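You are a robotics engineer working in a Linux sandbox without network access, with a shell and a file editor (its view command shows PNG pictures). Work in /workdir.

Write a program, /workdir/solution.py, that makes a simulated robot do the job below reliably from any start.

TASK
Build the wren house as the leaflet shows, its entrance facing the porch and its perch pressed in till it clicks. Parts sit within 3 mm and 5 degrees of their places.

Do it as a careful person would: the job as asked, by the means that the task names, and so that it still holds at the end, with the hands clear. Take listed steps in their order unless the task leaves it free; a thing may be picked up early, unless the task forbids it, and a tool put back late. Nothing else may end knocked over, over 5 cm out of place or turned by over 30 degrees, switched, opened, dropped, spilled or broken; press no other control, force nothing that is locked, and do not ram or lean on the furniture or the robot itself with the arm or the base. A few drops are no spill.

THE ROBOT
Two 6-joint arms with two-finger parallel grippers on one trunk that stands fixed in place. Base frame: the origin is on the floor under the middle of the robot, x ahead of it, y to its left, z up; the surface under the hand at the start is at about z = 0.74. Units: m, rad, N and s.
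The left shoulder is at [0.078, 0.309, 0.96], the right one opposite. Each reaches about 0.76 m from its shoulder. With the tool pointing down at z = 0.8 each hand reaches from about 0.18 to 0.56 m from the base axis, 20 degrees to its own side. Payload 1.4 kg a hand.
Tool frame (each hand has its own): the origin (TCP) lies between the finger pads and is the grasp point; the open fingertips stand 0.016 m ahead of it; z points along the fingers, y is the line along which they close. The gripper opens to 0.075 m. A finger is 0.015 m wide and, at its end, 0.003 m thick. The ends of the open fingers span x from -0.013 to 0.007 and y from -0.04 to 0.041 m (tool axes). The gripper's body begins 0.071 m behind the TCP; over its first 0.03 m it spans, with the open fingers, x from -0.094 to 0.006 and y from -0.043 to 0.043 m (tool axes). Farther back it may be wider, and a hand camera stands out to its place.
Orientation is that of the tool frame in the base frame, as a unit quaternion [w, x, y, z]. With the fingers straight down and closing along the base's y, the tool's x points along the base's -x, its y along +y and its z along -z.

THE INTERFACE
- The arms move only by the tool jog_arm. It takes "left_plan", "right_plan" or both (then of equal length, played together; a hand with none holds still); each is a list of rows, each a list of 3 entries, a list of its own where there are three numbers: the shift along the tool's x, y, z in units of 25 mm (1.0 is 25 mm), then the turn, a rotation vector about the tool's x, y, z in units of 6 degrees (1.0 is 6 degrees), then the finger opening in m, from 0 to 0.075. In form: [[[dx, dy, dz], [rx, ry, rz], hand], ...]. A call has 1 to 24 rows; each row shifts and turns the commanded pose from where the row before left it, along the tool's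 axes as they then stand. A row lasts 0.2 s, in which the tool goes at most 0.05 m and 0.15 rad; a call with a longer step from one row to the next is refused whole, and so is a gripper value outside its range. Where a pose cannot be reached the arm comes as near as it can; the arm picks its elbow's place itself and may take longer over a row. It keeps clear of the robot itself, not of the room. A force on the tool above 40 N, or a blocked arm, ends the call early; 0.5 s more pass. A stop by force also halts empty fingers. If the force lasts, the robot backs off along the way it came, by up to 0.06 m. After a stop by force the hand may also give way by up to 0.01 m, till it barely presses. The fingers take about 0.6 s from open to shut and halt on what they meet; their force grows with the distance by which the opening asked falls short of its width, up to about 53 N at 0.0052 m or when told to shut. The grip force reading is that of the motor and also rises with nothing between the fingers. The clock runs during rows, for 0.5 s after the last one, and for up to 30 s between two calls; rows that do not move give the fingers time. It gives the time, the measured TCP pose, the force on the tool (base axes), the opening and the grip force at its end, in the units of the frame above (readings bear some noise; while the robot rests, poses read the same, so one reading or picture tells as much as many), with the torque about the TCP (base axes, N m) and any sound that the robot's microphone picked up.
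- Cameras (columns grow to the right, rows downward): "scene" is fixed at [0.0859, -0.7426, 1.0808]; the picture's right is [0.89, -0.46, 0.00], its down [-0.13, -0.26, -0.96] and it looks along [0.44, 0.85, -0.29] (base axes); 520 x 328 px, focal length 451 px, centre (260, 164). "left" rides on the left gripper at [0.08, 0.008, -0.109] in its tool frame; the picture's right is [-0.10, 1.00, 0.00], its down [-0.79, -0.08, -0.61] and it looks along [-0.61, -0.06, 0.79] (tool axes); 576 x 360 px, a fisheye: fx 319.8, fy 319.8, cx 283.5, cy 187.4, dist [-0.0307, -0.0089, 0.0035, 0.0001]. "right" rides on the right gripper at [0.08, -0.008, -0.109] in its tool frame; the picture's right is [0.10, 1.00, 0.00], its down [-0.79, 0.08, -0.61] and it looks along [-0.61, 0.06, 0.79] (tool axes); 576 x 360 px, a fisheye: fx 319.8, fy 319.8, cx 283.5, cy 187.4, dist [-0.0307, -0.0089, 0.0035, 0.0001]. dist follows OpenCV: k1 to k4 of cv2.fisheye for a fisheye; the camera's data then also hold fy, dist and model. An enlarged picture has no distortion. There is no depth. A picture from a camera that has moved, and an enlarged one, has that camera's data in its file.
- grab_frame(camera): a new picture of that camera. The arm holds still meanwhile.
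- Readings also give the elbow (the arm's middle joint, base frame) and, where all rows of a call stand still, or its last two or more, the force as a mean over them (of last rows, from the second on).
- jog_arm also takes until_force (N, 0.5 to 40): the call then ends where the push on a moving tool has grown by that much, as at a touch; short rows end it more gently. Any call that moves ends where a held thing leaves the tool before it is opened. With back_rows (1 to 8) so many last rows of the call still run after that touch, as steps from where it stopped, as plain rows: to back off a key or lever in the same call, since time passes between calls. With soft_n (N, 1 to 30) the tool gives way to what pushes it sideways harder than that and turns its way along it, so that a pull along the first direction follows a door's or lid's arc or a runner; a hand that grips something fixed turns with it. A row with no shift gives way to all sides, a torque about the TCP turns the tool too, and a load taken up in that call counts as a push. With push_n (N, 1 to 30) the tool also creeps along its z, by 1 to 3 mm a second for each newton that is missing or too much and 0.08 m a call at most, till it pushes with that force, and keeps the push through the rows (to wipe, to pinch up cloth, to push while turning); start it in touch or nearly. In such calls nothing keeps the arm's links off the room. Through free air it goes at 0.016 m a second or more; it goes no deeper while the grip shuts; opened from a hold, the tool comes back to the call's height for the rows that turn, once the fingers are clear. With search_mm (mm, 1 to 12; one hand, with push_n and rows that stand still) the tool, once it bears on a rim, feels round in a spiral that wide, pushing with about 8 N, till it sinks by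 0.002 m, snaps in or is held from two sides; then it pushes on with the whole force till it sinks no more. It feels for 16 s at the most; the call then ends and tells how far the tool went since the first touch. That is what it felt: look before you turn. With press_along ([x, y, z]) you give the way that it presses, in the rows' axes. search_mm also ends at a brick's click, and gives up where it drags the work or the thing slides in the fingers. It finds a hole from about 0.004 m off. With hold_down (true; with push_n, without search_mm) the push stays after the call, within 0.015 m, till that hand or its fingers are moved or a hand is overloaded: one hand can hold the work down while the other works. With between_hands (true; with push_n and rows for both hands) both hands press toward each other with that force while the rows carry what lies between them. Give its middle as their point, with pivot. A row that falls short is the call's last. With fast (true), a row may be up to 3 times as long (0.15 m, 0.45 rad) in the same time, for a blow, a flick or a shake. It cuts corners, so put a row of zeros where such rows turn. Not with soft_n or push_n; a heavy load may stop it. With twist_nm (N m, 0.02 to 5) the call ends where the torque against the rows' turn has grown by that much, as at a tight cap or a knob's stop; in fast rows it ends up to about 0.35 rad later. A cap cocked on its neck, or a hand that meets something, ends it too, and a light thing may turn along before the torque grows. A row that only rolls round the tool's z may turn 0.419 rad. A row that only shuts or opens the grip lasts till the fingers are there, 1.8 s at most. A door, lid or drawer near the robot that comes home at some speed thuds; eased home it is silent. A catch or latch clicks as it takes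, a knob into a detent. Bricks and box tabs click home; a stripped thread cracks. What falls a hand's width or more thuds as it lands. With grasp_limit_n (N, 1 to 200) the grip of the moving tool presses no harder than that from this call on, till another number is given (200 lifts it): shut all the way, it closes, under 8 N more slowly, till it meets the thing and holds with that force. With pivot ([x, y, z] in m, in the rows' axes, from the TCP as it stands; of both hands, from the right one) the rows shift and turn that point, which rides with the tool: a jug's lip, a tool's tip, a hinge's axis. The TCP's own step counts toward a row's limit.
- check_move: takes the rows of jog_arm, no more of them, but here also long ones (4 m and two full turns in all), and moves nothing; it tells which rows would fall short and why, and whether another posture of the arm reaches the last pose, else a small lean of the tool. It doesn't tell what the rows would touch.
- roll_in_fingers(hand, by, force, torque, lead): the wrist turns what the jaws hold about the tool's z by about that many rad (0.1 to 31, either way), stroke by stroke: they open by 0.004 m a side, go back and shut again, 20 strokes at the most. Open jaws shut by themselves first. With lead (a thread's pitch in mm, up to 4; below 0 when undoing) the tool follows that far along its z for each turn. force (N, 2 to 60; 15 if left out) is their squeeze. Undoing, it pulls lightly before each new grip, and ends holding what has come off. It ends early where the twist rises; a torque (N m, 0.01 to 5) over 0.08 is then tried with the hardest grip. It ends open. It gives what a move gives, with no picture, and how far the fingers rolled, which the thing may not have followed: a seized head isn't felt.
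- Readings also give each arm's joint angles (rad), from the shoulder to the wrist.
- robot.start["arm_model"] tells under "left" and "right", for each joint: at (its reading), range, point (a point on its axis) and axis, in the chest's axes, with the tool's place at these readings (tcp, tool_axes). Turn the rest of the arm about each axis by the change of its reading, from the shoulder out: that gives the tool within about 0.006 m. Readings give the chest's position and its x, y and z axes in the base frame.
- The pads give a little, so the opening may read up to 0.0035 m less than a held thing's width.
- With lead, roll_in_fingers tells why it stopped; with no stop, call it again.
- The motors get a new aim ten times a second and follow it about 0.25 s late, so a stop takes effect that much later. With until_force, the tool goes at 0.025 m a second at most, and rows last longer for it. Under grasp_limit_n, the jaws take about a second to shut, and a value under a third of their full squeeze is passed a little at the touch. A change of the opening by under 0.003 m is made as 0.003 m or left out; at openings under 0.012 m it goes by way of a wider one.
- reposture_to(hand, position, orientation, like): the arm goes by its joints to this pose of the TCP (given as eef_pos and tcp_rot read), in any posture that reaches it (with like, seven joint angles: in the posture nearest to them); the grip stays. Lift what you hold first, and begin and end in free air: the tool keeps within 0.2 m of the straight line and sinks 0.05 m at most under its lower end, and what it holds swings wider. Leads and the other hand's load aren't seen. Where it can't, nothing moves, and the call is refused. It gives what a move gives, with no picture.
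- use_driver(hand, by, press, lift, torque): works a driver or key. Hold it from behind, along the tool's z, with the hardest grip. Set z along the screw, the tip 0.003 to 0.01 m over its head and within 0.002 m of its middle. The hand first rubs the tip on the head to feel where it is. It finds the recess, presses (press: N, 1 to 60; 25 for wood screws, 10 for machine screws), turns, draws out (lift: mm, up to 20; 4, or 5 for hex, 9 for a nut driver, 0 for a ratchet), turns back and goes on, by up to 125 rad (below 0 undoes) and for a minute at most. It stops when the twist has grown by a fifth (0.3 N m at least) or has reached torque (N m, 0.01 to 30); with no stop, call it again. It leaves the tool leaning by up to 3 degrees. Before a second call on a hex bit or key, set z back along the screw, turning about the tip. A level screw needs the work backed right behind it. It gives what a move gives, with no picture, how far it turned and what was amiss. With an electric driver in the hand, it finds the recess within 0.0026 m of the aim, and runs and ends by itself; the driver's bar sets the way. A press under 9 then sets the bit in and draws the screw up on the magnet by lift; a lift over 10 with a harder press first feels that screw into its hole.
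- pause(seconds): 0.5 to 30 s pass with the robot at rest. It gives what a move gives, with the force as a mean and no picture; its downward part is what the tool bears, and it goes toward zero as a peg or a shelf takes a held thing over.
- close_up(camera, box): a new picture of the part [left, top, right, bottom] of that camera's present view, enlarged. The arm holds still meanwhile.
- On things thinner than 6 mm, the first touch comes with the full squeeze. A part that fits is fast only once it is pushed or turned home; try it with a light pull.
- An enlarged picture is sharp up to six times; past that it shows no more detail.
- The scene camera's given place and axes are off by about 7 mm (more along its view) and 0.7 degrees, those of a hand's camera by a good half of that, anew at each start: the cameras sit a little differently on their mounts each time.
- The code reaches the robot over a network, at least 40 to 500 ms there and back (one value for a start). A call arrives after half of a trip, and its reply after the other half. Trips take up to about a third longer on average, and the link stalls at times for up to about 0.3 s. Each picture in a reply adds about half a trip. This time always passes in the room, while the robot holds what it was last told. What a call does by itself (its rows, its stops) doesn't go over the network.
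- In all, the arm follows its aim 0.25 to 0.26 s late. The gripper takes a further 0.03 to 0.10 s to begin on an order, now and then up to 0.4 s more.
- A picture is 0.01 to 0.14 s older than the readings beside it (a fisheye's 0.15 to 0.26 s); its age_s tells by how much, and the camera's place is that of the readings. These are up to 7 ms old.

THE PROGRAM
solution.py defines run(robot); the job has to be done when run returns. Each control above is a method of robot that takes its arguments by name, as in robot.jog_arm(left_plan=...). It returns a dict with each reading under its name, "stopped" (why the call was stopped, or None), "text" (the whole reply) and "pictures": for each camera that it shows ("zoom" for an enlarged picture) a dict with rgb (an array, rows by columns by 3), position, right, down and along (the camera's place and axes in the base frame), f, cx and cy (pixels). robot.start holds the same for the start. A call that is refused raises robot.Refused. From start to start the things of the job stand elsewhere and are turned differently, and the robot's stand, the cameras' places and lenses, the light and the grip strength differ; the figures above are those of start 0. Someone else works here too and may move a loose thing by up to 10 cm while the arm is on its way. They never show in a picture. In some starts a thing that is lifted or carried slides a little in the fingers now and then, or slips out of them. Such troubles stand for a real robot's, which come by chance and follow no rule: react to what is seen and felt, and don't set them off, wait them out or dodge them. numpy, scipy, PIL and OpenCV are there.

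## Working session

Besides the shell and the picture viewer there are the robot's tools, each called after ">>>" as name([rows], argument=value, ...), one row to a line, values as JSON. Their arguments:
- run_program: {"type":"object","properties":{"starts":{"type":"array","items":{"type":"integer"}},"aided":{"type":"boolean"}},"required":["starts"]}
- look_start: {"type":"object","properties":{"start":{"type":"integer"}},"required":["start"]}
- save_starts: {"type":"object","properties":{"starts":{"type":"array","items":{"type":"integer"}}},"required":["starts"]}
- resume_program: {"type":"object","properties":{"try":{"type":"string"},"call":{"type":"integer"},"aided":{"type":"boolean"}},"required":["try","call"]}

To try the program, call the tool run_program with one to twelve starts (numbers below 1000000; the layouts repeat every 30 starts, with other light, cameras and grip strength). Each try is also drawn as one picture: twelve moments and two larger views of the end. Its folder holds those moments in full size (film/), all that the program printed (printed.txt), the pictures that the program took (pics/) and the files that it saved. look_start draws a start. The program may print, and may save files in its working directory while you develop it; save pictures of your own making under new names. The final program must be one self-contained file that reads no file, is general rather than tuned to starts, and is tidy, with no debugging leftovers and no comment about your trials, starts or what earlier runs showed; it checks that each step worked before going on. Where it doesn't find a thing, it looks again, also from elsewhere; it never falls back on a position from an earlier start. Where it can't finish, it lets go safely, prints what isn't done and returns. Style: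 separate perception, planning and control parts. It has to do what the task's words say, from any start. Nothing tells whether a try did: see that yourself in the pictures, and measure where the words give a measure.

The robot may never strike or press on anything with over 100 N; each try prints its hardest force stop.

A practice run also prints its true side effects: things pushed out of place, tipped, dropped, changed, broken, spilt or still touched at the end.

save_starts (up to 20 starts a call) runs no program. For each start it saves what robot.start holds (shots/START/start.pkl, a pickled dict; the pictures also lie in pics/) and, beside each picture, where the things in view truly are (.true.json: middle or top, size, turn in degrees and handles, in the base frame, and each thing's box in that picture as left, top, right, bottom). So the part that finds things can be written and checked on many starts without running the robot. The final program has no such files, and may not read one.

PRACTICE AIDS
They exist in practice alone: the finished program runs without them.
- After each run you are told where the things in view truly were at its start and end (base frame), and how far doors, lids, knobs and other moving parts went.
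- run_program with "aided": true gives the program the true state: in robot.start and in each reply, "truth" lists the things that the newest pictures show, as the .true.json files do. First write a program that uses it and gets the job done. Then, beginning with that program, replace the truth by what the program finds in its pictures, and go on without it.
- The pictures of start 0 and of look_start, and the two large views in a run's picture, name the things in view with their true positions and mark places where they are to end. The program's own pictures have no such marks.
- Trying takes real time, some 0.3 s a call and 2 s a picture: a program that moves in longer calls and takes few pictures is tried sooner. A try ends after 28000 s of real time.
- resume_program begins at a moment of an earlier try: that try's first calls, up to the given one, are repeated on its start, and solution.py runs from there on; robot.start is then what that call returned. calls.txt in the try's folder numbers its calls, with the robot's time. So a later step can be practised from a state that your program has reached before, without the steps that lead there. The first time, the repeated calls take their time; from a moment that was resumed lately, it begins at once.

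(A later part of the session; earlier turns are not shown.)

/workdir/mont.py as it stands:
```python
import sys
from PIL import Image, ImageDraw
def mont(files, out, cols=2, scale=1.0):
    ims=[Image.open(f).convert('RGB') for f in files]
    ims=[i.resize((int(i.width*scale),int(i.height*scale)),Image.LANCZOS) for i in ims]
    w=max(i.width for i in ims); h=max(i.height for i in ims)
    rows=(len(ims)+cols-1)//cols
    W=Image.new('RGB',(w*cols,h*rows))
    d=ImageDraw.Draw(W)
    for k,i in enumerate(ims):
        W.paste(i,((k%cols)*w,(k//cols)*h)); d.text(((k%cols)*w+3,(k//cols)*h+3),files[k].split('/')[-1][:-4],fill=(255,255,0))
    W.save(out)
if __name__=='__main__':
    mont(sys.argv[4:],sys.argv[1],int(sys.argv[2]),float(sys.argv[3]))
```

View /tmp/m.png

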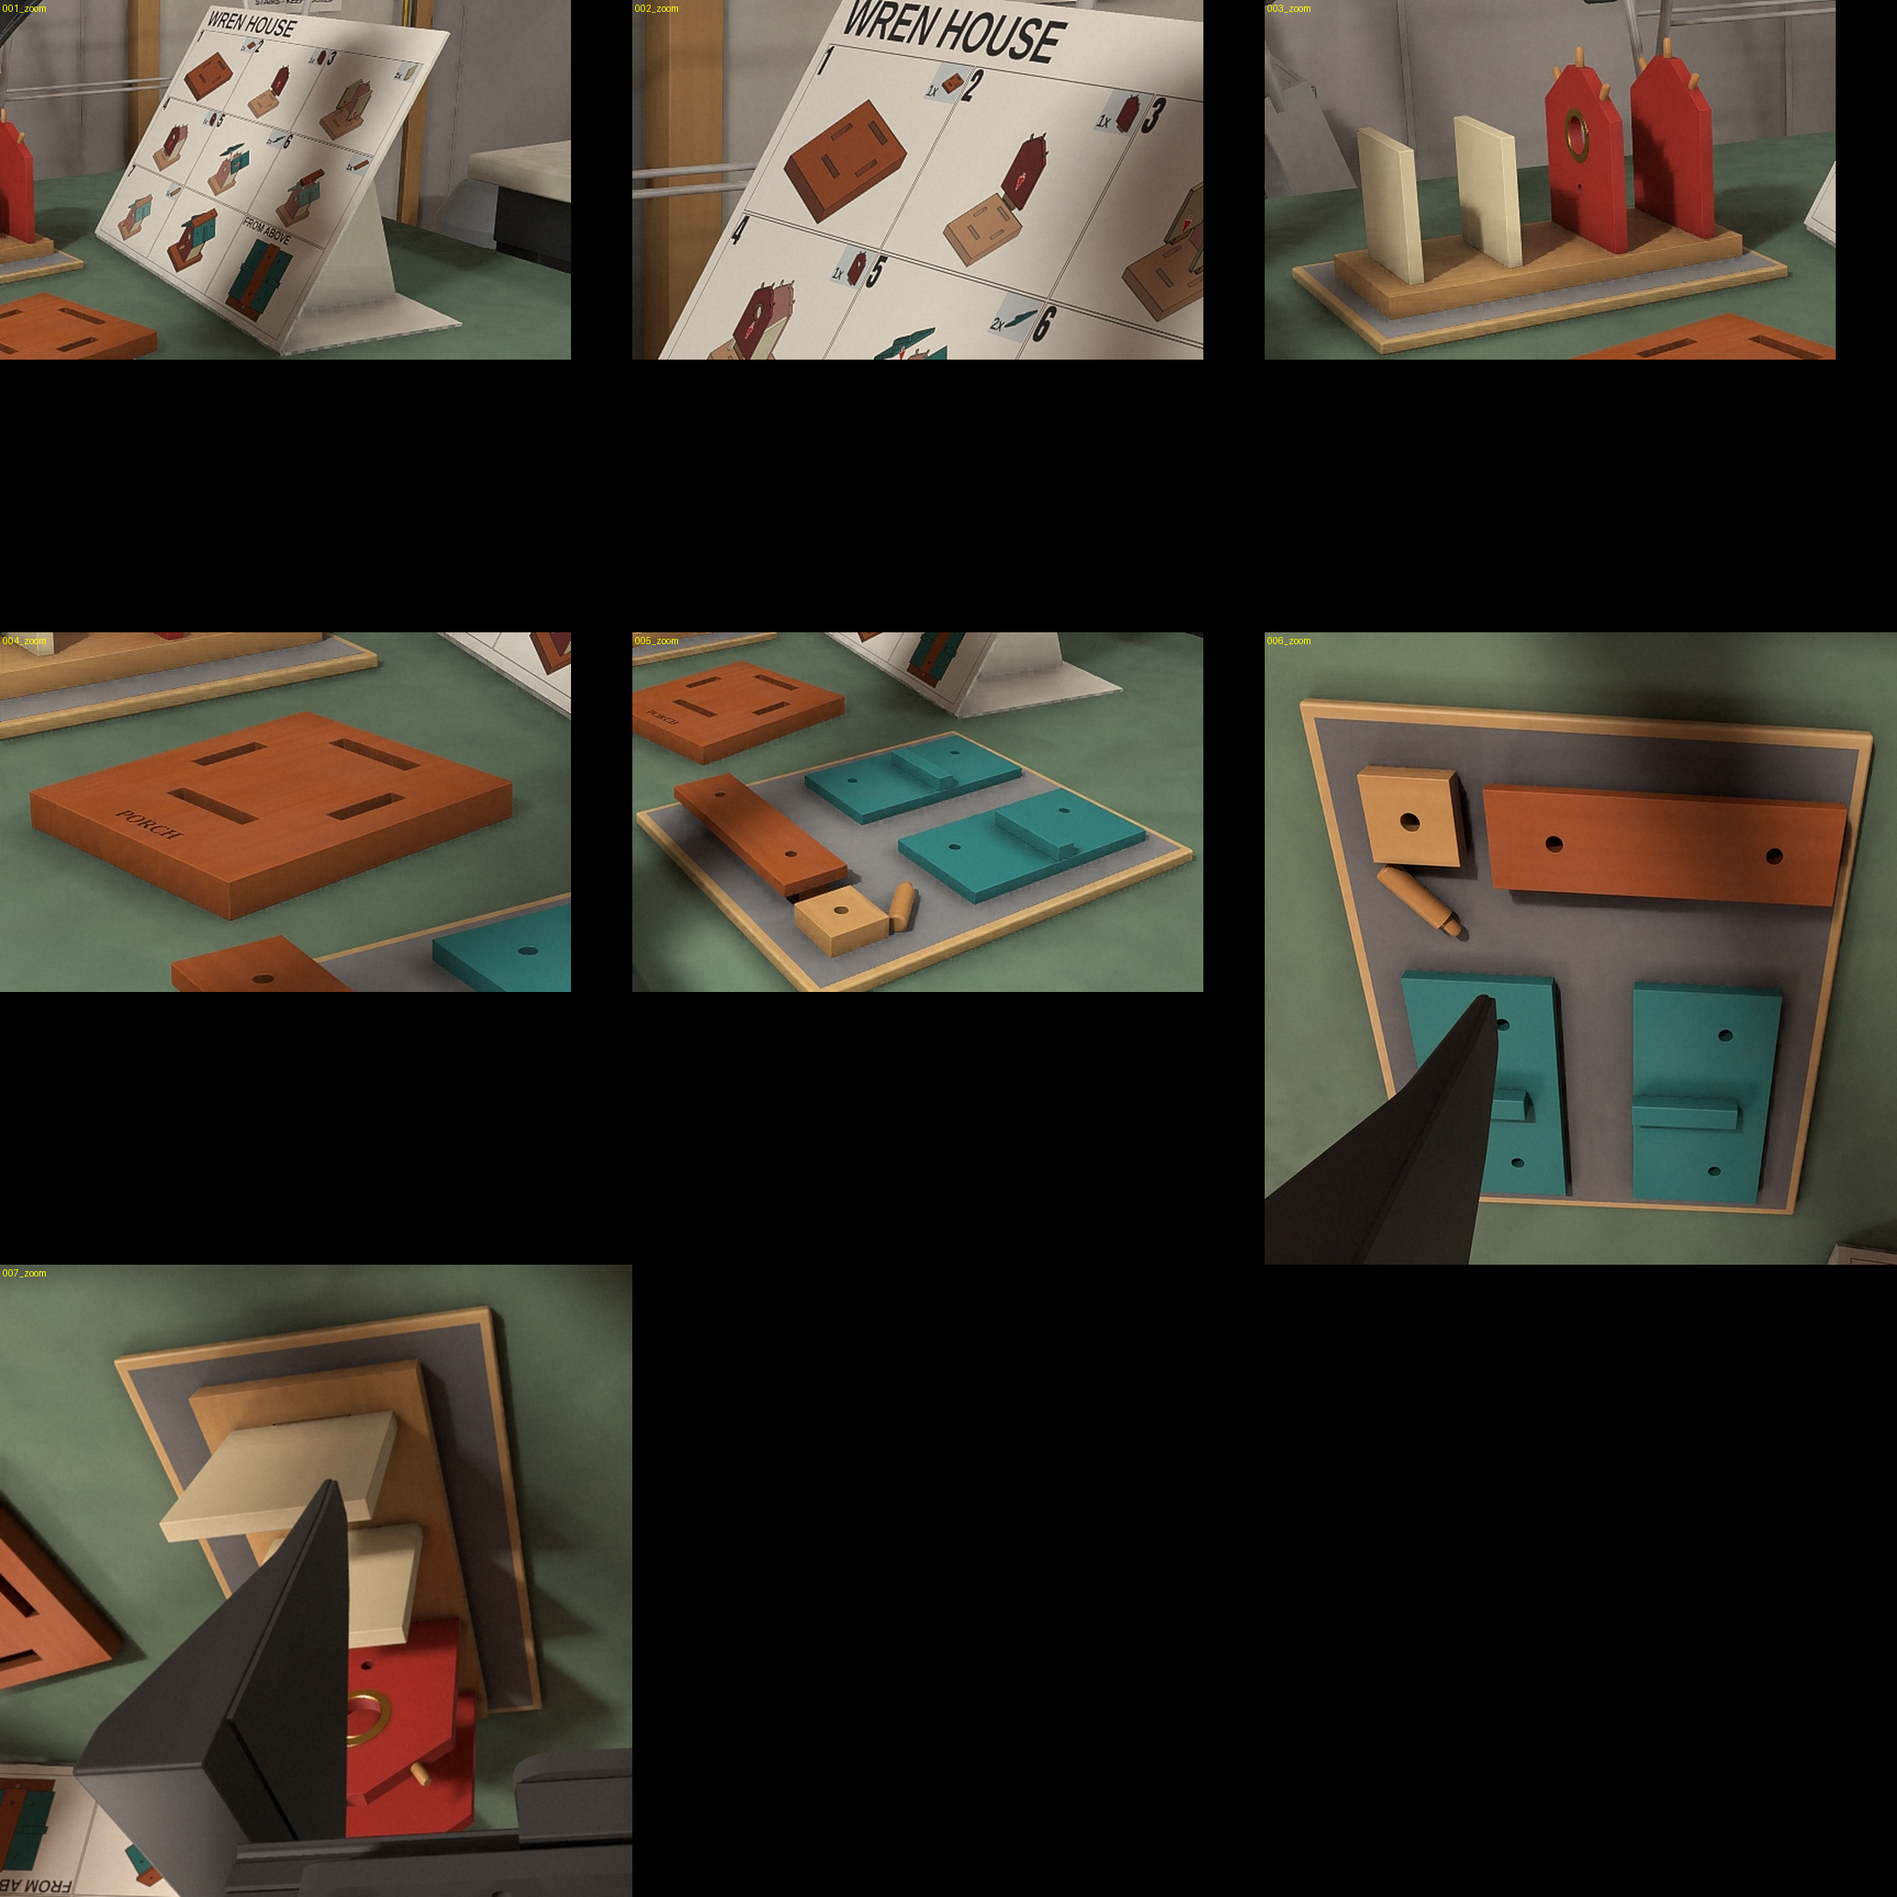

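```bash
cd /workdir; cat > solution.py <<'EOF'
import numpy as np
def run(robot):
    # leaflet cells
    for r in range(3):
        for c in range(3):
            cx = 358 + c*48 - r*17; cy = 88 + r*47 + c*9
            robot.close_up(camera="scene", box=[cx-36, cy-27, cx+36, cy+27])
EOF
```

```text
(no output)
```

>>> run_program(starts=[2])

```text
start 2: the program ran to its end; ended at 1 s after 9 calls; force stops 0; side effects: none; picture: runs/004_start2/film.png
truly, at the start (base frame, m): wren house floor middle [0.368, 0.057, 0.749], turned 31.0 degrees; plain gable middle [0.448, 0.349, 0.828], turned -82.0 degrees; entrance gable middle [0.379, 0.34, 0.828], turned -82.0 degrees; wren house wall middle [0.305, 0.329, 0.803], turned -82.0 degrees; roof panel middle [0.374, -0.161, 0.759], turned 82.0 degrees; wren house wall middle [0.235, 0.319, 0.803], turned -82.0 degrees; roof panel middle [0.409, -0.286, 0.759], turned -106.0 degrees; ridge beam middle [0.244, -0.185, 0.758], turned -1.0 degrees; perch middle [0.237, -0.3, 0.776], turned 89.0 degrees; roof parts board middle [0.343, -0.222, 0.751], turned -91.0 degrees; slotted wall board middle [0.339, 0.334, 0.752], turned -82.0 degrees
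truly, at the end (base frame, m): wren house floor middle [0.368, 0.057, 0.749], turned 31.0 degrees; plain gable middle [0.448, 0.349, 0.828], turned -82.0 degrees; entrance gable middle [0.379, 0.34, 0.828], turned -82.0 degrees; wren house wall middle [0.305, 0.329, 0.803], turned -82.0 degrees; roof panel middle [0.374, -0.161, 0.759], turned 82.0 degrees; wren house wall middle [0.235, 0.319, 0.803], turned -82.0 degrees; roof panel middle [0.409, -0.286, 0.759], turned -106.0 degrees; ridge beam middle [0.244, -0.185, 0.758], turned -1.0 degrees; perch middle [0.237, -0.3, 0.776], turned 89.0 degrees; roof parts board middle [0.343, -0.222, 0.751], turned -91.0 degrees; slotted wall board middle [0.339, 0.334, 0.752], turned -82.0 degrees
```

```bash
cd /workdir; python3 mont.py /tmp/m.png 3 1.2 runs/004_start2/pics/00[1-9]_zoom.png
```

```text
(no output)
```

View /tmp/m.png

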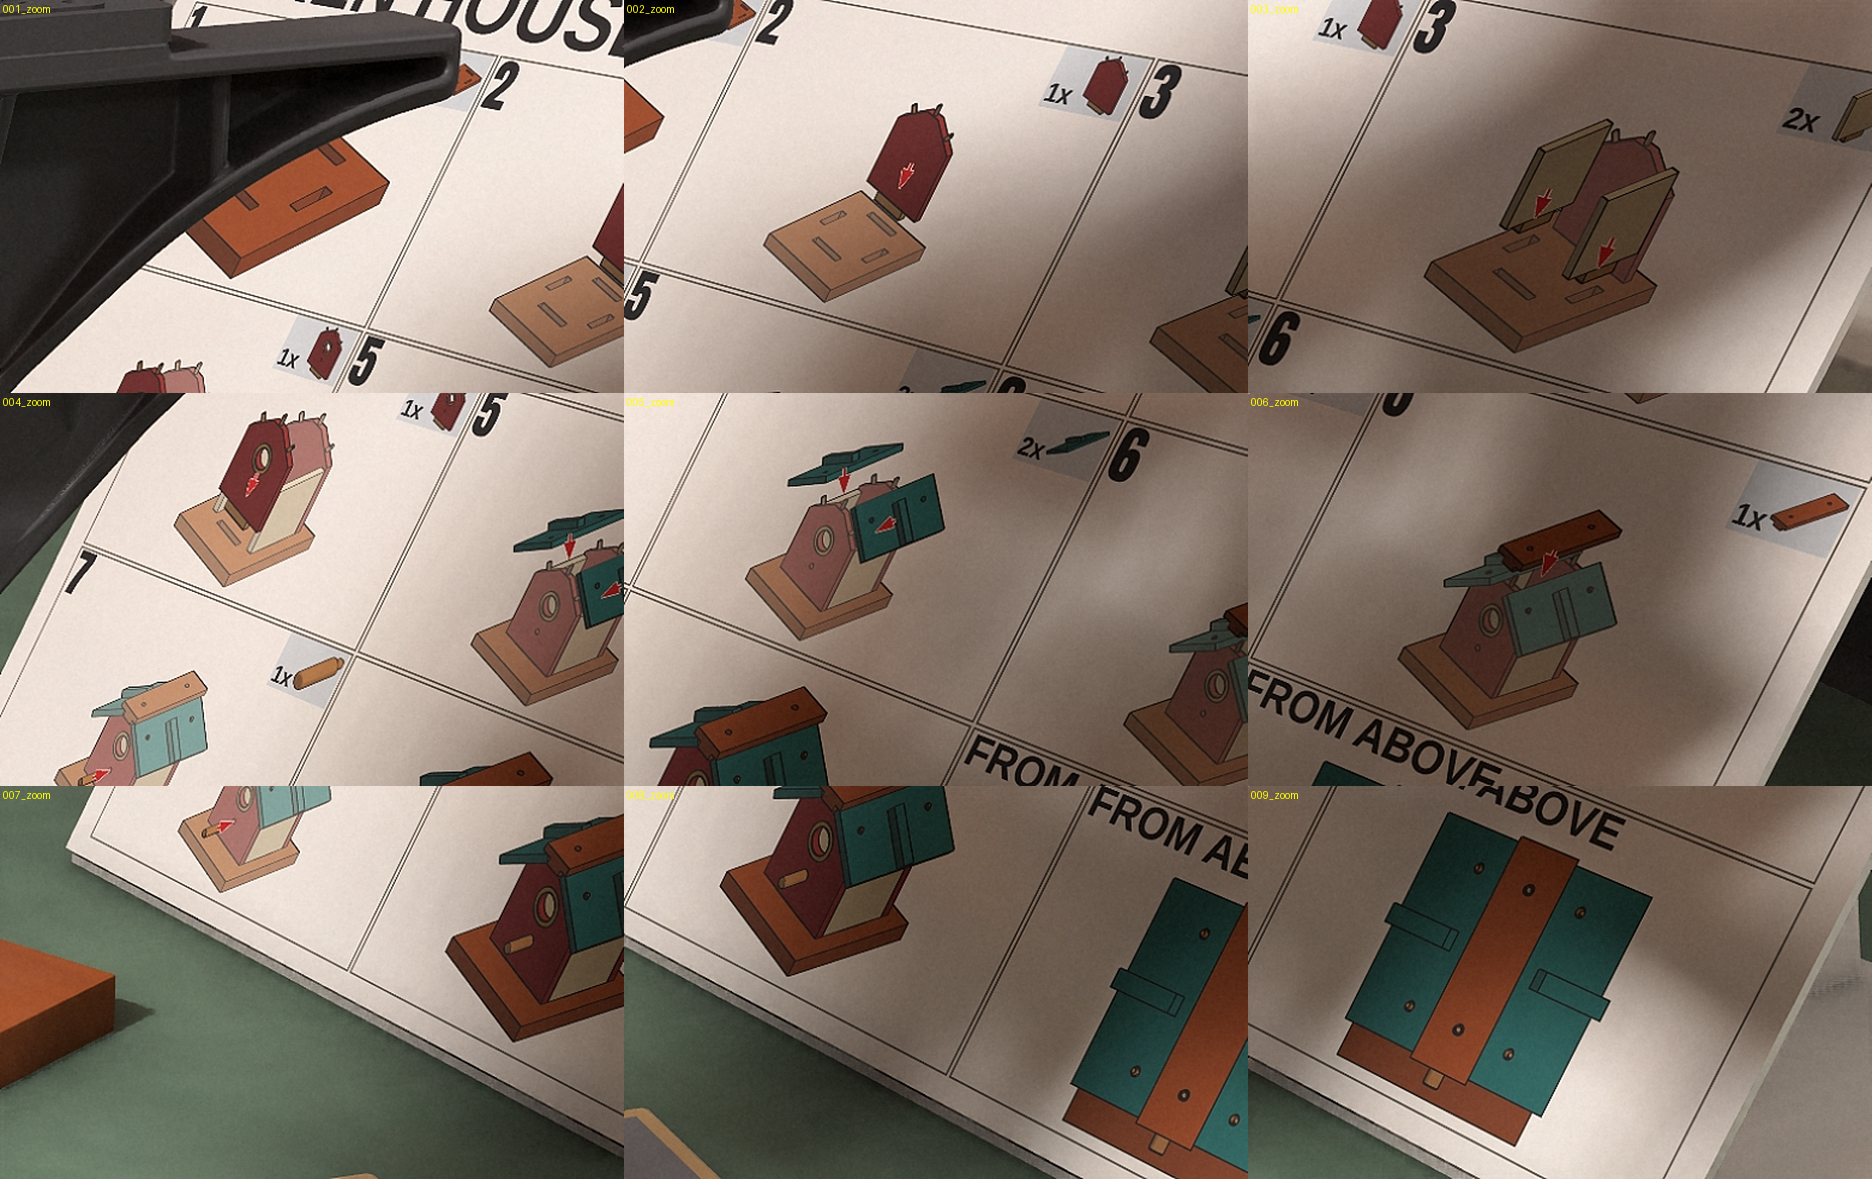

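```bash
cd /workdir; python3 - <<'EOF'
import pickle, json, numpy as np
np.set_printoptions(precision=3,suppress=True,linewidth=200)
for i in range(30):
    seen={}
    for c in ['scene','left','right']:
        for t in json.load(open(f'shots/{i}/pics/000_{c}.true.json'))['things']:
            seen[(t['name'],tuple(t['centre']))]=t
    s=pickle.load(open(f'shots/{i}/start.pkl','rb'))
    o=f'{i:2d} '
    for nm,ab in [('wren house floor','F'),('slotted wall board','W'),('roof parts board','T'),('wren house leaflet','L'),('ridge beam','B'),('perch','P'),('roof panel','R')]:
        for k in sorted(seen):
            t=seen[k]
            if t['name']==nm: o+=f"{ab}({t['centre'][0]*1000:.0f},{t['centre'][1]*1000:.0f},{t['yaw']:.0f}{'' if t['tilt'] in (0,90) and ab!='P' else ',t%d'%t['tilt']}) "
    names=set(k[0] for k in seen)
    print(o, 'z',[t['centre'][2] for t in seen.values() if t['name']=='wren house floor'], 'f',s['pictures']['left']['f'], len(seen))
EOF
cat > solution.py <<'EOF'
import numpy as np, time, os
def show(tag, r):
    print(tag, r["time"], r["right_eef_pos"], r["right_tcp_rot"], r["right_joint angles"], r["right_force"], r["stopped"], list(r.get("pictures",{}).keys()))
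def run(robot):
    print(os.getcwd(), os.cpu_count())
    show("start", robot.start)
    t=time.time()
    r = robot.jog_arm(right_plan=[[[0,0,1],[0,0,0],0.075]]*2)
    print(time.time()-t)
    print(r["text"]); print(r.keys())
    show("down50", r)
    for i in range(3):
        show("zero", robot.jog_arm(right_plan=[[[0,0,0],[0,0,0],0.075]]))
    for ax in range(3):
        for sgn in (1,-1):
            for i in range(6):
                d=[0,0,0]; d[ax]=sgn*0.04
                show(f"ax{ax} {sgn}", robot.jog_arm(right_plan=[[d,[0,0,0],0.075]]))
    print(robot.check_move(right_plan=[[[0,0,1],[0,0,0],0.075],[[-20,0,1],[0,0,0],0.075]]))
    print(time.time()-t)
EOF
```

```text
 0 F(439,62,-75) W(439,344,-86) T(448,-220,-87) B(347,-189,3) P(389,-306,-155,t90) R(501,-158,-87) R(506,-278,-87)  z [0.749] f 319.8 11
 1 F(454,-18,101) W(387,258,-100) T(391,-283,-95) B(295,-240,-5) P(347,-282,144,t90) R(451,-229,-95) R(481,-355,-116)  z [0.749] f 319.8 11
 2 F(368,57,31) W(339,334,-82) T(343,-222,-91) B(244,-185,-1) P(237,-300,89,t0) R(374,-161,82) R(409,-286,-106)  z [0.749] f 319.8 11
 3 F(530,18,85) W(492,290,-90) T(494,-286,-91) B(395,-249,-1) P(462,-187,-44,t90) R(515,-367,-63) R(533,-181,-10)  z [0.749] f 319.8 11
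 4 F(370,94,137) W(338,355,-97) T(342,-170,-90) B(242,-135,0) P(267,-264,-23,t90) R(383,-263,-5) R(397,-111,-90)  z [0.749] f 319.8 11
 5 F(295,151,150) W(342,390,-90) T(345,-170,-89) L(654,194,-81) B(244,-138,1) P(278,-278,85,t90) R(343,-80,14) R(427,-259,-54)  z [0.749] f 319.8 12
 6 F(525,112,14) W(492,346,-83) T(467,-178,-93) B(390,-85,-141) P(499,-172,100,t90) R(518,-242,-93) R(559,-82,77)  z [0.749] f 319.8 11
 7 F(385,90,21) W(342,382,-103) T(344,-188,-94) L(663,69,-96) B(247,-146,-4) P(293,-81,125,t90) R(393,-99,85) R(417,-268,171)  z [0.749] f 319.8 12
 8 F(439,61,-158) W(442,290,-90) T(436,-299,-96) B(341,-254,-6) P(376,-351,5,t90) R(480,-215,17) R(485,-365,-96)  z [0.749] f 319.8 11
 9 F(285,-22,66) W(337,236,-95) T(336,-309,-93) L(657,-78,-90) B(238,-269,-3) P(328,-413,-122,t90) R(422,-237,90) R(440,-387,-118)  z [0.749] f 319.8 12
10 F(462,196,26) W(492,440,-90) T(485,-122,-92) B(408,-65,-3) P(394,-225,89,t90) R(527,-19,-20) R(568,-177,78)  z [0.749] f 319.8 11
11 F(451,11,-80) W(440,324,-90) T(433,-276,-89) B(334,-216,-156) P(365,-377,104,t90) R(487,-216,-89) R(511,-355,156)  z [0.749] f 319.8 11
12 F(389,-2,-41) W(442,240,-90) T(439,-312,-90) L(747,-93,-96) B(356,-212,141) P(387,-335,173,t90) R(517,-400,112) R(524,-244,-101)  z [0.749] f 319.8 12
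13 F(306,92,50) W(337,382,-93) T(338,-206,-94) L(636,46,-95) B(234,-128,172) P(267,-302,58,t90) R(393,-119,57) R(419,-306,68)  z [0.749] f 319.8 12
14 F(475,39,-149) W(438,347,-90) T(452,-230,-92) B(354,-191,-2) P(423,-229,53,t90) R(473,-307,79) R(483,-153,-86)  z [0.749] f 319.8 11
15 F(469,113,74) W(388,354,-92) T(376,-249,-84) B(268,-150,-169) P(287,-301,52,t90) R(419,-149,-8) R(461,-316,89)  z [0.749] f 319.8 11
16 F(508,176,100) W(442,390,-90) T(442,-170,-90) L(745,142,-93) B(342,-135,0) P(389,-131,-35,t90) R(500,-114,88) R(509,-275,104)  z [0.749] f 319.8 12
17 F(408,97,44) W(338,345,-91) T(338,-216,-91) L(669,80,-86) B(232,-131,-3) P(297,-138,1,t90) R(303,-322,151) R(400,-117,-168)  z [0.749] f 319.8 12
18 F(479,-6,-68) W(441,302,-88) T(457,-280,-90) B(357,-245,0) P(415,-362,99,t90) R(524,-192,72) R(545,-359,-139)  z [0.749] f 319.8 11
19 F(402,89,37) W(389,346,-96) T(394,-228,-84) L(702,108,-82) B(291,-203,6) P(298,-318,96,t0) R(406,-126,-123) R(444,-316,-26)  z [0.749] f 319.8 12
20 F(311,17,147) W(339,281,-93) T(346,-259,-91) L(634,-23,-94) B(247,-223,-1) P(304,-199,-47,t90) R(366,-342,-27) R(402,-201,-91)  z [0.749] f 319.8 12
21 F(403,93,-46) W(442,340,-90) T(434,-219,-93) B(336,-178,-3) P(412,-225,178,t90) R(454,-311,-79) R(459,-125,-94)  z [0.749] f 319.8 11
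22 F(443,167,19) W(489,415,-88) T(498,-124,-88) B(423,-49,14) P(450,-220,20,t90) R(551,-63,-88) R(592,-227,53)  z [0.749] f 319.8 11
23 F(420,72,-14) W(441,358,-93) T(440,-222,-89) L(726,181,-87) B(339,-189,1) P(393,-249,-138,t90) R(470,-127,48) R(523,-327,-12)  z [0.749] f 319.8 12
24 F(474,39,77) W(438,289,-93) T(446,-278,-84) B(342,-254,6) P(397,-376,-107,t90) R(477,-180,-2) R(507,-333,-84)  z [0.749] f 319.8 11
25 F(290,136,89) W(342,390,-90) T(342,-170,-90) B(242,-135,0) P(270,-242,11,t90) R(366,-231,-108) R(397,-111,-90)  z [0.749] f 319.8 11
26 F(345,93,36) W(340,400,-88) T(334,-196,-93) L(636,62,-85) B(245,-131,-30) P(377,-199,-72,t90) R(386,-260,-93) R(392,-140,-93)  z [0.749] f 319.8 12
27 F(456,-4,10) W(441,293,-94) T(449,-282,-87) B(353,-316,-81) P(385,-365,-123,t90) R(388,-186,100) R(545,-359,123)  z [0.749] f 319.8 11
28 F(477,165,17) W(442,468,-89) T(441,-111,-90) B(341,-76,0) P(405,-161,-111,t90) R(453,-35,-177) R(532,-206,-119)  z [0.749] f 319.8 11
29 F(391,12,43) W(439,296,-87) T(434,-291,-94) B(336,-249,-4) P(355,-378,50,t90) R(460,-218,176) R(485,-355,-94)  z [0.749] f 319.8 11
```

>>> run_program(starts=[0])

```text
start 0: the program ran to its end; ended at 37 s after 41 calls; force stops 0; side effects: none; picture: runs/005_start0/film.png
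truly, at the start (base frame, m): wren house floor middle [0.439, 0.062, 0.749], turned -75.0 degrees; plain gable middle [0.549, 0.353, 0.828], turned -86.0 degrees; entrance gable middle [0.479, 0.347, 0.828], turned -86.0 degrees; wren house wall middle [0.404, 0.341, 0.803], turned -86.0 degrees; roof panel middle [0.501, -0.158, 0.759], turned -87.0 degrees; wren house wall middle [0.334, 0.336, 0.803], turned -86.0 degrees; roof panel middle [0.506, -0.278, 0.759], turned -87.0 degrees; ridge beam middle [0.347, -0.189, 0.758], turned 3.0 degrees; perch middle [0.389, -0.306, 0.755], turned -155.0 degrees; slotted wall board middle [0.439, 0.344, 0.752], turned -86.0 degrees; roof parts board middle [0.448, -0.22, 0.751], turned -87.0 degrees
truly, at the end (base frame, m): wren house floor middle [0.439, 0.062, 0.749], turned -75.0 degrees; plain gable middle [0.549, 0.353, 0.828], turned -86.0 degrees; entrance gable middle [0.479, 0.347, 0.828], turned -86.0 degrees; wren house wall middle [0.404, 0.341, 0.803], turned -86.0 degrees; roof panel middle [0.501, -0.158, 0.759], turned -87.0 degrees; wren house wall middle [0.334, 0.336, 0.803], turned -86.0 degrees; roof panel middle [0.506, -0.278, 0.759], turned -87.0 degrees; ridge beam middle [0.347, -0.189, 0.758], turned 3.0 degrees; perch middle [0.389, -0.306, 0.755], turned -155.0 degrees; slotted wall board middle [0.439, 0.344, 0.752], turned -86.0 degrees; roof parts board middle [0.448, -0.22, 0.751], turned -87.0 degrees
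1.8, 0.4, 0.6] None []
ax1 -1 24.1 [0.2847, -0.1716, 0.9771] [-0.001, -0.001, 1.0, 0.003] [0.443, 0.096, 0.0, 1.737, 1.307, 1.566, 0.442] [0.6, 0.7, 0.7] None []
ax1 -1 25.0 [0.2848, -0.1723, 0.9769] [-0.001, -0.001, 1.0, 0.003] [0.442, 0.096, 0.0, 1.738, 1.307, 1.566, 0.44] [1.4, 1.7, -0.2] None []
ax1 -1 25.9 [0.285, -0.1731, 0.9771] [-0.001, -0.001, 1.0, 0.003] [0.438, 0.094, 0.0, 1.738, 1.307, 1.566, 0.436] [0.1, 1.2, 0.6] None []
ax2 1 26.9 [0.2841, -0.1734, 0.9768] [-0.001, -0.001, 1.0, 0.003] [0.438, 0.093, 0.0, 1.742, 1.307, 1.566, 0.436] [1.6, 1.0, 0.9] None []
ax2 1 27.8 [0.2845, -0.1739, 0.976] [-0.001, -0.001, 1.0, 0.002] [0.436, 0.093, 0.0, 1.745, 1.304, 1.566, 0.436] [0.8, 0.0, 0.2] None []
ax2 1 28.9 [0.2836, -0.1743, 0.9741] [-0.002, -0.001, 1.0, 0.002] [0.436, 0.091, 0.0, 1.752, 1.3, 1.566, 0.435] [0.9, 0.9, 0.9] None []
ax2 1 29.8 [0.2839, -0.174, 0.9735] [-0.001, -0.001, 1.0, 0.003] [0.438, 0.093, 0.0, 1.756, 1.295, 1.566, 0.435] [0.3, -0.2, 0.4] None []
ax2 1 30.7 [0.2842, -0.1742, 0.9727] [-0.001, -0.001, 1.0, 0.002] [0.436, 0.093, 0.0, 1.758, 1.292, 1.566, 0.435] [0.7, 1.2, 0.5] None []
ax2 1 31.7 [0.2845, -0.1737, 0.9716] [-0.001, -0.002, 1.0, 0.003] [0.438, 0.093, 0.0, 1.763, 1.285, 1.566, 0.435] [0.4, 0.3, 1.5] None []
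ax2 -1 32.6 [0.2842, -0.1737, 0.9716] [-0.001, -0.002, 1.0, 0.003] [0.438, 0.093, 0.0, 1.763, 1.286, 1.566, 0.435] [1.0, 0.4, 1.6] None []
ax2 -1 33.5 [0.2848, -0.1729, 0.9727] [0.001, -0.002, 1.0, 0.003] [0.44, 0.093, 0.0, 1.758, 1.288, 1.566, 0.435] [-1.3, 0.0, -1.9] None []
ax2 -1 34.4 [0.2849, -0.1732, 0.9728] [0.001, -0.002, 1.0, 0.003] [0.438, 0.091, 0.0, 1.758, 1.288, 1.566, 0.435] [0.1, 0.0, -0.5] None []
ax2 -1 35.3 [0.2849, -0.1738, 0.974] [0.001, -0.001, 1.0, 0.004] [0.436, 0.091, 0.0, 1.754, 1.292, 1.566, 0.435] [0.2, -0.5, -0.7] None []
ax2 -1 36.2 [0.285, -0.1738, 0.9755] [0.001, -0.001, 1.0, 0.004] [0.436, 0.091, 0.0, 1.747, 1.299, 1.566, 0.435] [-0.5, -0.3, -0.9] None []
ax2 -1 37.2 [0.2852, -0.1732, 0.9769] [0.002, -0.002, 1.0, 0.004] [0.438, 0.093, 0.0, 1.742, 1.302, 1.566, 0.435] [-1.1, 0.0, -0.1] None []
{'stopped': None, 'text': 'right hand would fall short: row 2 (row 2: joint 4 at its end (1 is at the shoulder); short by 0.317 m and 0.0 rad; no clear posture reaches the last pose from here)', 'right hand would fall short': 'row 2 (row 2: joint 4 at its end (1 is at the shoulder); short by 0.317 m and 0.0 rad; no clear posture reaches the last pose from here)', 'pictures': {}}
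44.66434454917908
```

```bash
cd /workdir; head -c 5500 runs/005_start0/printed.txt
```

```text
/workdir/runs/005_start0 2
start 0.0 [0.2851, -0.1741, 1.0272] [0.001, -0.003, 1.0, 0.002] [0.436, 0.105, 0.0, 1.527, 1.506, 1.566, 0.431] [0.4, -0.5, -0.3] None ['scene', 'right', 'left']
1.098344326019287
time: 1.0
left_eef_pos: [0.2737, 0.4389, 0.9587]
left_tcp_rot: [-0.003, -0.003, 1.0, 0.003]
left_force: [-0.1, -0.5, -0.2]
left_torque: [0.01, 0.0, 0.0]
left_finger_gap: 0.075
left_gripper_force: 0.2
left_joint angles: [-0.492, 0.086, 0.0, 1.824, 1.236, 1.578, -0.487]
left_elbow: [0.097, 0.3202, 1.223]
right_eef_pos: [0.2839, -0.1738, 0.977]
right_tcp_rot: [-0.001, -0.003, 1.0, 0.003]
right_force: [1.9, 0.4, 1.4]
right_torque: [-0.01, 0.03, 0.04]
right_finger_gap: 0.075
right_gripper_force: 0.1
right_joint angles: [0.438, 0.091, 0.0, 1.742, 1.309, 1.566, 0.433]
right_elbow: [0.0999, -0.2811, 1.2231]
right joints allow a turn about the tool's z of: [1.571, -2.618]
chest position: [0.0001, 0.0001, 0.96]
chest axes: [[1.0, 0.0, 0.0], [0.0, 1.0, 0.0], [0.0, 0.0, 1.0]]
dict_keys(['stopped', 'text', 'time', 'left_eef_pos', 'left_tcp_rot', 'left_force', 'left_torque', 'left_finger_gap', 'left_gripper_force', 'left_joint angles', 'left_elbow', 'right_eef_pos', 'right_tcp_rot', 'right_force', 'right_torque', 'right_finger_gap', 'right_gripper_force', 'right_joint angles', 'right_elbow', "right joints allow a turn about the tool's z of", 'chest position', 'chest axes', 'pictures'])
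down50 1.0 [0.2839, -0.1738, 0.977] [-0.001, -0.003, 1.0, 0.003] [0.438, 0.091, 0.0, 1.742, 1.309, 1.566, 0.433] [1.9, 0.4, 1.4] None []
zero 1.9 [0.2837, -0.1739, 0.9769] [-0.002, -0.003, 1.0, 0.002] [0.438, 0.093, 0.0, 1.742, 1.309, 1.566, 0.433] [1.9, 0.1, 1.1] None []
zero 2.9 [0.2837, -0.1739, 0.9769] [-0.002, -0.003, 1.0, 0.002] [0.438, 0.093, 0.0, 1.742, 1.309, 1.566, 0.433] [2.4, 0.6, 0.7] None []
zero 3.8 [0.2837, -0.1739, 0.9769] [-0.002, -0.003, 1.0, 0.002] [0.438, 0.093, 0.0, 1.742, 1.309, 1.566, 0.433] [-0.1, 0.3, 0.1] None []
ax0 1 4.7 [0.2836, -0.1739, 0.9769] [-0.002, -0.003, 1.0, 0.002] [0.438, 0.091, 0.0, 1.742, 1.309, 1.566, 0.433] [1.7, 0.6, 0.4] None []
ax0 1 5.6 [0.2823, -0.174, 0.9767] [-0.002, -0.003, 1.0, 0.002] [0.44, 0.087, 0.0, 1.749, 1.309, 1.566, 0.433] [1.8, 0.7, 0.5] None []
ax0 1 6.5 [0.2821, -0.1744, 0.9776] [-0.001, -0.003, 1.0, 0.003] [0.44, 0.084, 0.0, 1.749, 1.309, 1.566, 0.433] [1.0, 0.2, 0.5] None []
ax0 1 7.4 [0.2809, -0.1744, 0.9774] [-0.001, -0.004, 1.0, 0.003] [0.442, 0.08, 0.0, 1.752, 1.309, 1.566, 0.433] [1.8, 1.1, 0.5] None []
ax0 1 8.4 [0.2796, -0.1743, 0.9772] [-0.001, -0.004, 1.0, 0.003] [0.443, 0.077, 0.0, 1.758, 1.309, 1.566, 0.435] [1.2, 0.7, -0.1] None []
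ax0 1 9.3 [0.2783, -0.1745, 0.9775] [-0.001, -0.004, 1.0, 0.002] [0.445, 0.072, 0.0, 1.763, 1.307, 1.566, 0.435] [1.6, 0.0, 0.6] None []
ax0 -1 10.3 [0.2785, -0.1747, 0.9775] [-0.002, -0.004, 1.0, 0.002] [0.443, 0.073, 0.0, 1.761, 1.309, 1.566, 0.435] [-0.5, -0.1, -0.2] None []
ax0 -1 11.2 [0.2793, -0.1744, 0.9776] [-0.001, -0.004, 1.0, 0.003] [0.443, 0.073, 0.0, 1.758, 1.309, 1.566, 0.435] [-1.5, -0.2, -2.0] None []
ax0 -1 12.1 [0.2806, -0.1745, 0.9781] [0.0, -0.003, 1.0, 0.003] [0.44, 0.077, 0.0, 1.754, 1.309, 1.566, 0.435] [-1.4, -0.7, 0.2] None []
ax0 -1 13.1 [0.2824, -0.1739, 0.978] [0.0, -0.003, 1.0, 0.003] [0.44, 0.084, 0.0, 1.747, 1.309, 1.566, 0.435] [-0.5, -0.1, -1.6] None []
ax0 -1 14.0 [0.2828, -0.1737, 0.9772] [0.0, -0.003, 1.0, 0.003] [0.44, 0.086, 0.0, 1.747, 1.307, 1.566, 0.435] [-0.2, 0.0, 0.9] None []
ax0 -1 14.9 [0.2837, -0.1738, 0.9772] [0.0, -0.002, 1.0, 0.003] [0.438, 0.089, 0.0, 1.744, 1.307, 1.566, 0.435] [-1.3, 0.2, -1.0] None []
ax1 1 15.8 [0.2842, -0.1734, 0.9772] [0.0, -0.002, 1.0, 0.003] [0.438, 0.091, 0.0, 1.74, 1.307, 1.566, 0.435] [-0.9, -0.3, -0.5] None []
ax1 1 16.8 [0.2845, -0.1725, 0.9774] [0.0, -0.003, 1.0, 0.003] [0.442, 0.093, 0.0, 1.738, 1.307, 1.566, 0.435] [-1.5, -1.1, -0.9] None []
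ax1 1 17.7 [0.2841, -0.1719, 0.9772] [0.0, -0.004, 1.0, 0.003] [0.443, 0.093, 0.0, 1.738, 1.307, 1.566, 0.436] [-1.1, -0.7, -0.6] None []
ax1 1 18.6 [0.2845, -0.1706, 0.9777] [0.0, -0.004, 1.0, 0.003] [0.447, 0.096, 0.0, 1.735, 1.307, 1.566, 0.438] [-1.2, -0.7, -0.4] None []
ax1 1 19.5 [0.2846, -0.17, 0.9777] [0.001, -0.004, 1.0, 0.004] [0.449, 0.096, 0.0, 1.733, 1.307, 1.566, 0.44] [-1.5, -0.9, -0.6] None []
ax1 1 20.4 [0.2847, -0.1684, 0.9778] [0.001, -0.004, 1.0, 0.004] [0.454, 0.099, 0.0, 1.73, 1.307, 1.566, 0.445] [-1.4, -0.5, -0.1] None []
ax1 -1 21.4 [0.2847, -0.1685, 0.9778] [0.001, -0.004, 1.0, 0.004] [0.454, 0.098, 0.0, 1.731, 1.307, 1.566, 0.445] [-0.5, -0.1, -0.4] None []
ax1 -1 22.3 [0.2844, -0.1698, 0.9769] [0.0, -0.002, 1.0, 0.003] [0.45, 0.098, 0.0, 1.735, 1.307, 1.566, 0.445] [1.0, 0.3, 0.6] None []
ax1 -1 23.2 [0.2843, -0.1706, 0.9767] [-0.001, -0.001, 1.0, 0.003] [0.447, 0.098, 0.0, 1.737, 1.307, 1.566, 0.445] [1.8, 0.4, 0.6] None []
ax1 -1 24.1 [0.2847, -0.1716, 0.9771] [-0.001, -0.001, 1.0, 0.003] [0.443, 0.096, 0.0, 1.737, 1.307, 1.566, 0.442] [0.6, 0.7, 0.7] None []
ax1 -1 25.0 [0.2848, -0.1723, 0.9769] [-0.001, -0.001, 1.0, 0.003] [0.442, 0.096, 0.0, 1.738, 1.307, 1.566, 0.44] [1.4, 1.7, -0.2] None []
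ax1 -1 25.9 [0.285, -0.1731, 0.9771] [-0.001, -0.001, 1.0, 0.003] [0.438, 0.094, 0.0, 1.738, 1.307, 1.566, 0.436] [0.1, 1.2, 0.6] None []
ax2 1 26.9 [0.2841, -0.1734, 0.9768] [-0.001, -0.001, 1.0, 0.003] [0.438, 0.093, 0.0, 1.742, 1.307, 1.566, 0.436] [1.6, 1.0, 0.9] None []
ax2 1 27.8 [0.2845, -0.1739, 0.976] [-0.001, -0.001, 1.0, 0.002] [0.436, 0.093, 0.0, 1.745, 1.304, 1.566, 0.4
```

```bash
mkdir -p /workdir/dev; cd /workdir/dev; cat > kin.py <<'EOF'
import numpy as np
from scipy.spatial.transform import Rotation


def pose(R=None, p=None):
    T = np.eye(4)
    if R is not None:
        T[:3, :3] = R
    if p is not None:
        T[:3, 3] = p
    return T


def shift(x=0.0, y=0.0, z=0.0):
    return pose(None, (x, y, z))


def rot(v):
    """Rotation matrix of a rotation vector."""
    a = float(np.sqrt(v[0] * v[0] + v[1] * v[1] + v[2] * v[2]))
    if a < 1e-12:
        return np.eye(3)
    x, y, z = v[0] / a, v[1] / a, v[2] / a
    K = np.array([[0, -z, y], [z, 0, -x], [-y, x, 0]])
    return np.eye(3) + np.sin(a) * K + (1 - np.cos(a)) * K @ K


def rotvec(R):
    w = np.array([R[2, 1] - R[1, 2], R[0, 2] - R[2, 0], R[1, 0] - R[0, 1]]) / 2
    s, c = np.linalg.norm(w), (R[0, 0] + R[1, 1] + R[2, 2] - 1) / 2
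    if c < -0.95:
        return Rotation.from_matrix(R[:3, :3]).as_rotvec()
    return w if s < 1e-9 else w * np.arctan2(s, c) / s


def turn(axis, degrees):
    v = np.zeros(3)
    v["xyz".index(axis)] = np.radians(degrees)
    return pose(rot(v))


def inv(T):
    return pose(T[:3, :3].T, -T[:3, :3].T @ T[:3, 3])


def apply(T, P):
    return np.asarray(P, float) @ T[:3, :3].T + T[:3, 3]


def quat_pose(p, q):
    return pose(Rotation.from_quat([q[1], q[2], q[3], q[0]]).as_matrix(), p)


DOWN = pose(np.diag([-1.0, 1.0, -1.0]))


class Kin:
    KEEP = [0, 1, 3, 4, 5, 6]

    def __init__(self, start, hand):
        m = start["arm_model"][hand]
        chest = pose(np.array(start["chest axes"]).T, start["chest position"])
        chest = pose(None, start["chest position"])
        k = self.KEEP
        self.at = np.array(m["at"])[k]
        self.lo, self.hi = np.array(m["range"])[k].T
        self.points = apply(chest, np.array(m["point"])[k])
        ax = np.array(m["axis"])[k] @ chest[:3, :3].T
        self.axes = ax / np.linalg.norm(ax, axis=1)[:, None]
        R = Rotation.from_matrix(np.array(m["tool_axes"]).T).as_matrix()
        self.tool = chest @ pose(R, m["tcp"])

    def chain(self, q):
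        T = np.eye(4)
        pts, axes = [], []
        for p, a, d in zip(self.points, self.axes, q - self.at):
            pts.append(T[:3, :3] @ p + T[:3, 3])
            axes.append(T[:3, :3] @ a)
            R = rot(a * d)
            T = T @ pose(R, p - R @ p)
        return T @ self.tool, np.array(pts), np.array(axes)

    def fk(self, q):
        return self.chain(q)[0]

    def ik(self, T, q0, iters=40):
        q = np.array(q0, float)
        for _ in range(iters):
            F, pts, axes = self.chain(q)
            e = np.r_[T[:3, 3] - F[:3, 3], 0.2 * rotvec(T[:3, :3] @ F[:3, :3].T)]
            if np.linalg.norm(e) < 2e-5:
                return q, 0.0
            J = np.vstack([np.cross(axes, F[:3, 3] - pts).T, 0.2 * axes.T])
            dq = np.linalg.solve(J.T @ J + 1e-5 * np.eye(6), J.T @ e)
            dq *= min(1.0, 0.5 / max(np.abs(dq).max(), 1e-9))
            q = np.clip(q + dq, self.lo, self.hi)
        return q, float(np.linalg.norm(e))
EOF
cat > explore.py <<'EOF'
import numpy as np, pickle, time
from kin import *
class Ex:
    def __init__(s, robot):
        s.robot=robot; s.r=robot.start; s.n=0; s.log=[]
        st=pickle.load(open('/workdir/shots/0/start.pkl','rb')) if 'arm_model' not in robot.start else robot.start
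        s.kin={h:Kin(st,h) for h in ('left','right')}
        s.gap={h:s.r[h+'_finger_gap'] for h in ('left','right')}
    def T(s,h): return quat_pose(s.r[h+'_eef_pos'],s.r[h+'_tcp_rot'])
    def q(s,h): return np.array(s.r[h+'_joint angles'])[Kin.KEEP]
    def rows(s,h,T0,T1,step=0.04):
        D=inv(T0)@T1; w=rotvec(D[:3,:3])
        n=int(max(1,np.ceil(np.linalg.norm(D[:3,3])/step),np.ceil(np.linalg.norm(w)/0.14)))
        out=[];P=np.eye(4)
        for i in range(1,n+1):
            Q=pose(rot(w*i/n),D[:3,3]*i/n); d=inv(P)@Q; P=Q
            out.append([(d[:3,3]/0.025).tolist(),(rotvec(d[:3,:3])/np.radians(6)).tolist(),s.gap[h]])
        return out
    def jog(s,h,rows,**kw):
        for i in range(0,len(rows),24):
            s.r=s.robot.jog_arm(**{h+'_plan':rows[i:i+24]},**kw)
            if s.r['stopped']: print('STOP',s.r['stopped']); break
        return s.r
    def go(s,h,T,step=0.04,**kw):
        s.jog(h,s.rows(h,s.T(h),T,step),**kw)
        D=inv(s.T(h))@T
        print('go',h,'err mm',np.round(D[:3,3]*1000,1),'deg',np.round(np.degrees(rotvec(D[:3,:3])),1),'q',s.q(h),'F',s.r[h+'_force'], s.r.get('sound',''))
    def grip(s,h,g,**kw):
        s.gap[h]=g; s.jog(h,[[[0,0,0],[0,0,0],g]],**kw); print('grip',s.r[h+'_finger_gap'],s.r[h+'_gripper_force'])
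    def snap(s,cam,box=None,tag=''):
        r=s.robot.grab_frame(camera=cam) if box is None else s.robot.close_up(camera=cam,box=box)
        p=r['pictures'][cam if box is None else 'zoom']
        s.n+=1
        rec=dict(pic=p,cam=cam,box=box,tag=tag,reading={k:v for k,v in s.r.items() if k not in('pictures','text')},truth=r.get('truth'))
        pickle.dump(rec,open(f'snap{s.n:03d}.pkl','wb'))
        return p
def cam_in_tool(start,h):
    p=start['pictures'][h]
    C=pose(np.array([p['right'],p['down'],p['along']]).T,p['position'])
    return inv(quat_pose(start[h+'_eef_pos'],start[h+'_tcp_rot']))@C
def view_pose(X,target,az,el,dist):
    """tool pose such that camera looks at target from azimuth az (direction of view), el below horizontal"""
    a,e=np.radians(az),np.radians(el)
    al=np.array([np.cos(a)*np.cos(e),np.sin(a)*np.cos(e),-np.sin(e)])
    rt=np.array([-np.sin(a),np.cos(a),0]); dn=np.cross(al,rt)
    return pose(np.array([rt,dn,al]).T,np.array(target)-dist*al)@inv(X)
EOF
cat > /workdir/solution.py <<'EOF'
import sys; sys.path.insert(0,'/workdir/dev')
from explore import *
def run(robot):
    e=Ex(robot)
    for h in ('left','right'):
        print(h, np.round(cam_in_tool(robot.start,h),4))
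        print(np.round(inv(e.kin[h].fk(e.q(h)))@e.T(h),4))
    e.snap('scene',[70,0,300,140]); e.snap('scene',[0,100,200,328])
    def D(x,y,z,yaw=0,pitch=0): return shift(x,y,z)@turn('z',yaw)@DOWN@turn('y',pitch)
    # right hand over tray
    e.go('right',D(0.36,-0.24,0.86,0,-20)); e.snap('right'); e.snap('right',[108,0,468,360]); e.snap('scene',[150,0,520,328])
    e.go('right',D(0.40,-0.30,0.82,0,0)); e.snap('right');e.snap('right',[200,20,380,200]); e.snap('scene',[200,100,420,328])
    e.go('right',D(0.50,-0.16,0.82,0,0)); e.snap('right');e.snap('right',[138,0,438,300])
    e.go('right',D(0.35,-0.19,0.82,80,0)); e.snap('right');e.snap('right',[138,0,438,300])
    e.go('right',D(0.44,0.06,0.86,40,0)); e.snap('right');e.snap('right',[138,0,438,300])
    e.go('right',D(0.44,0.06,0.80,15,0)); e.snap('right');e.snap('right',[108,0,468,360])
    e.grip('right',0.0); e.snap('right'); e.snap('right',[228,100,348,220])
    e.grip('right',0.075)
    e.go('right',D(0.3,-0.3,0.95,0,0))
    e.go('left',D(0.44,0.34,0.97,0,0)); e.snap('left'); e.snap('left',[108,0,468,360])
    e.go('left',D(0.44,0.34,0.97,-86,0)); e.snap('left'); e.snap('left',[108,0,468,360])
    e.go('left',D(0.549,0.353,0.94,-86,0)); e.snap('left'); e.snap('left',[108,0,468,360])
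    for h in ('left','right'):
        print(np.round(inv(e.kin[h].fk(e.q(h)))@e.T(h),4))
EOF
```

```text
(no output)
```

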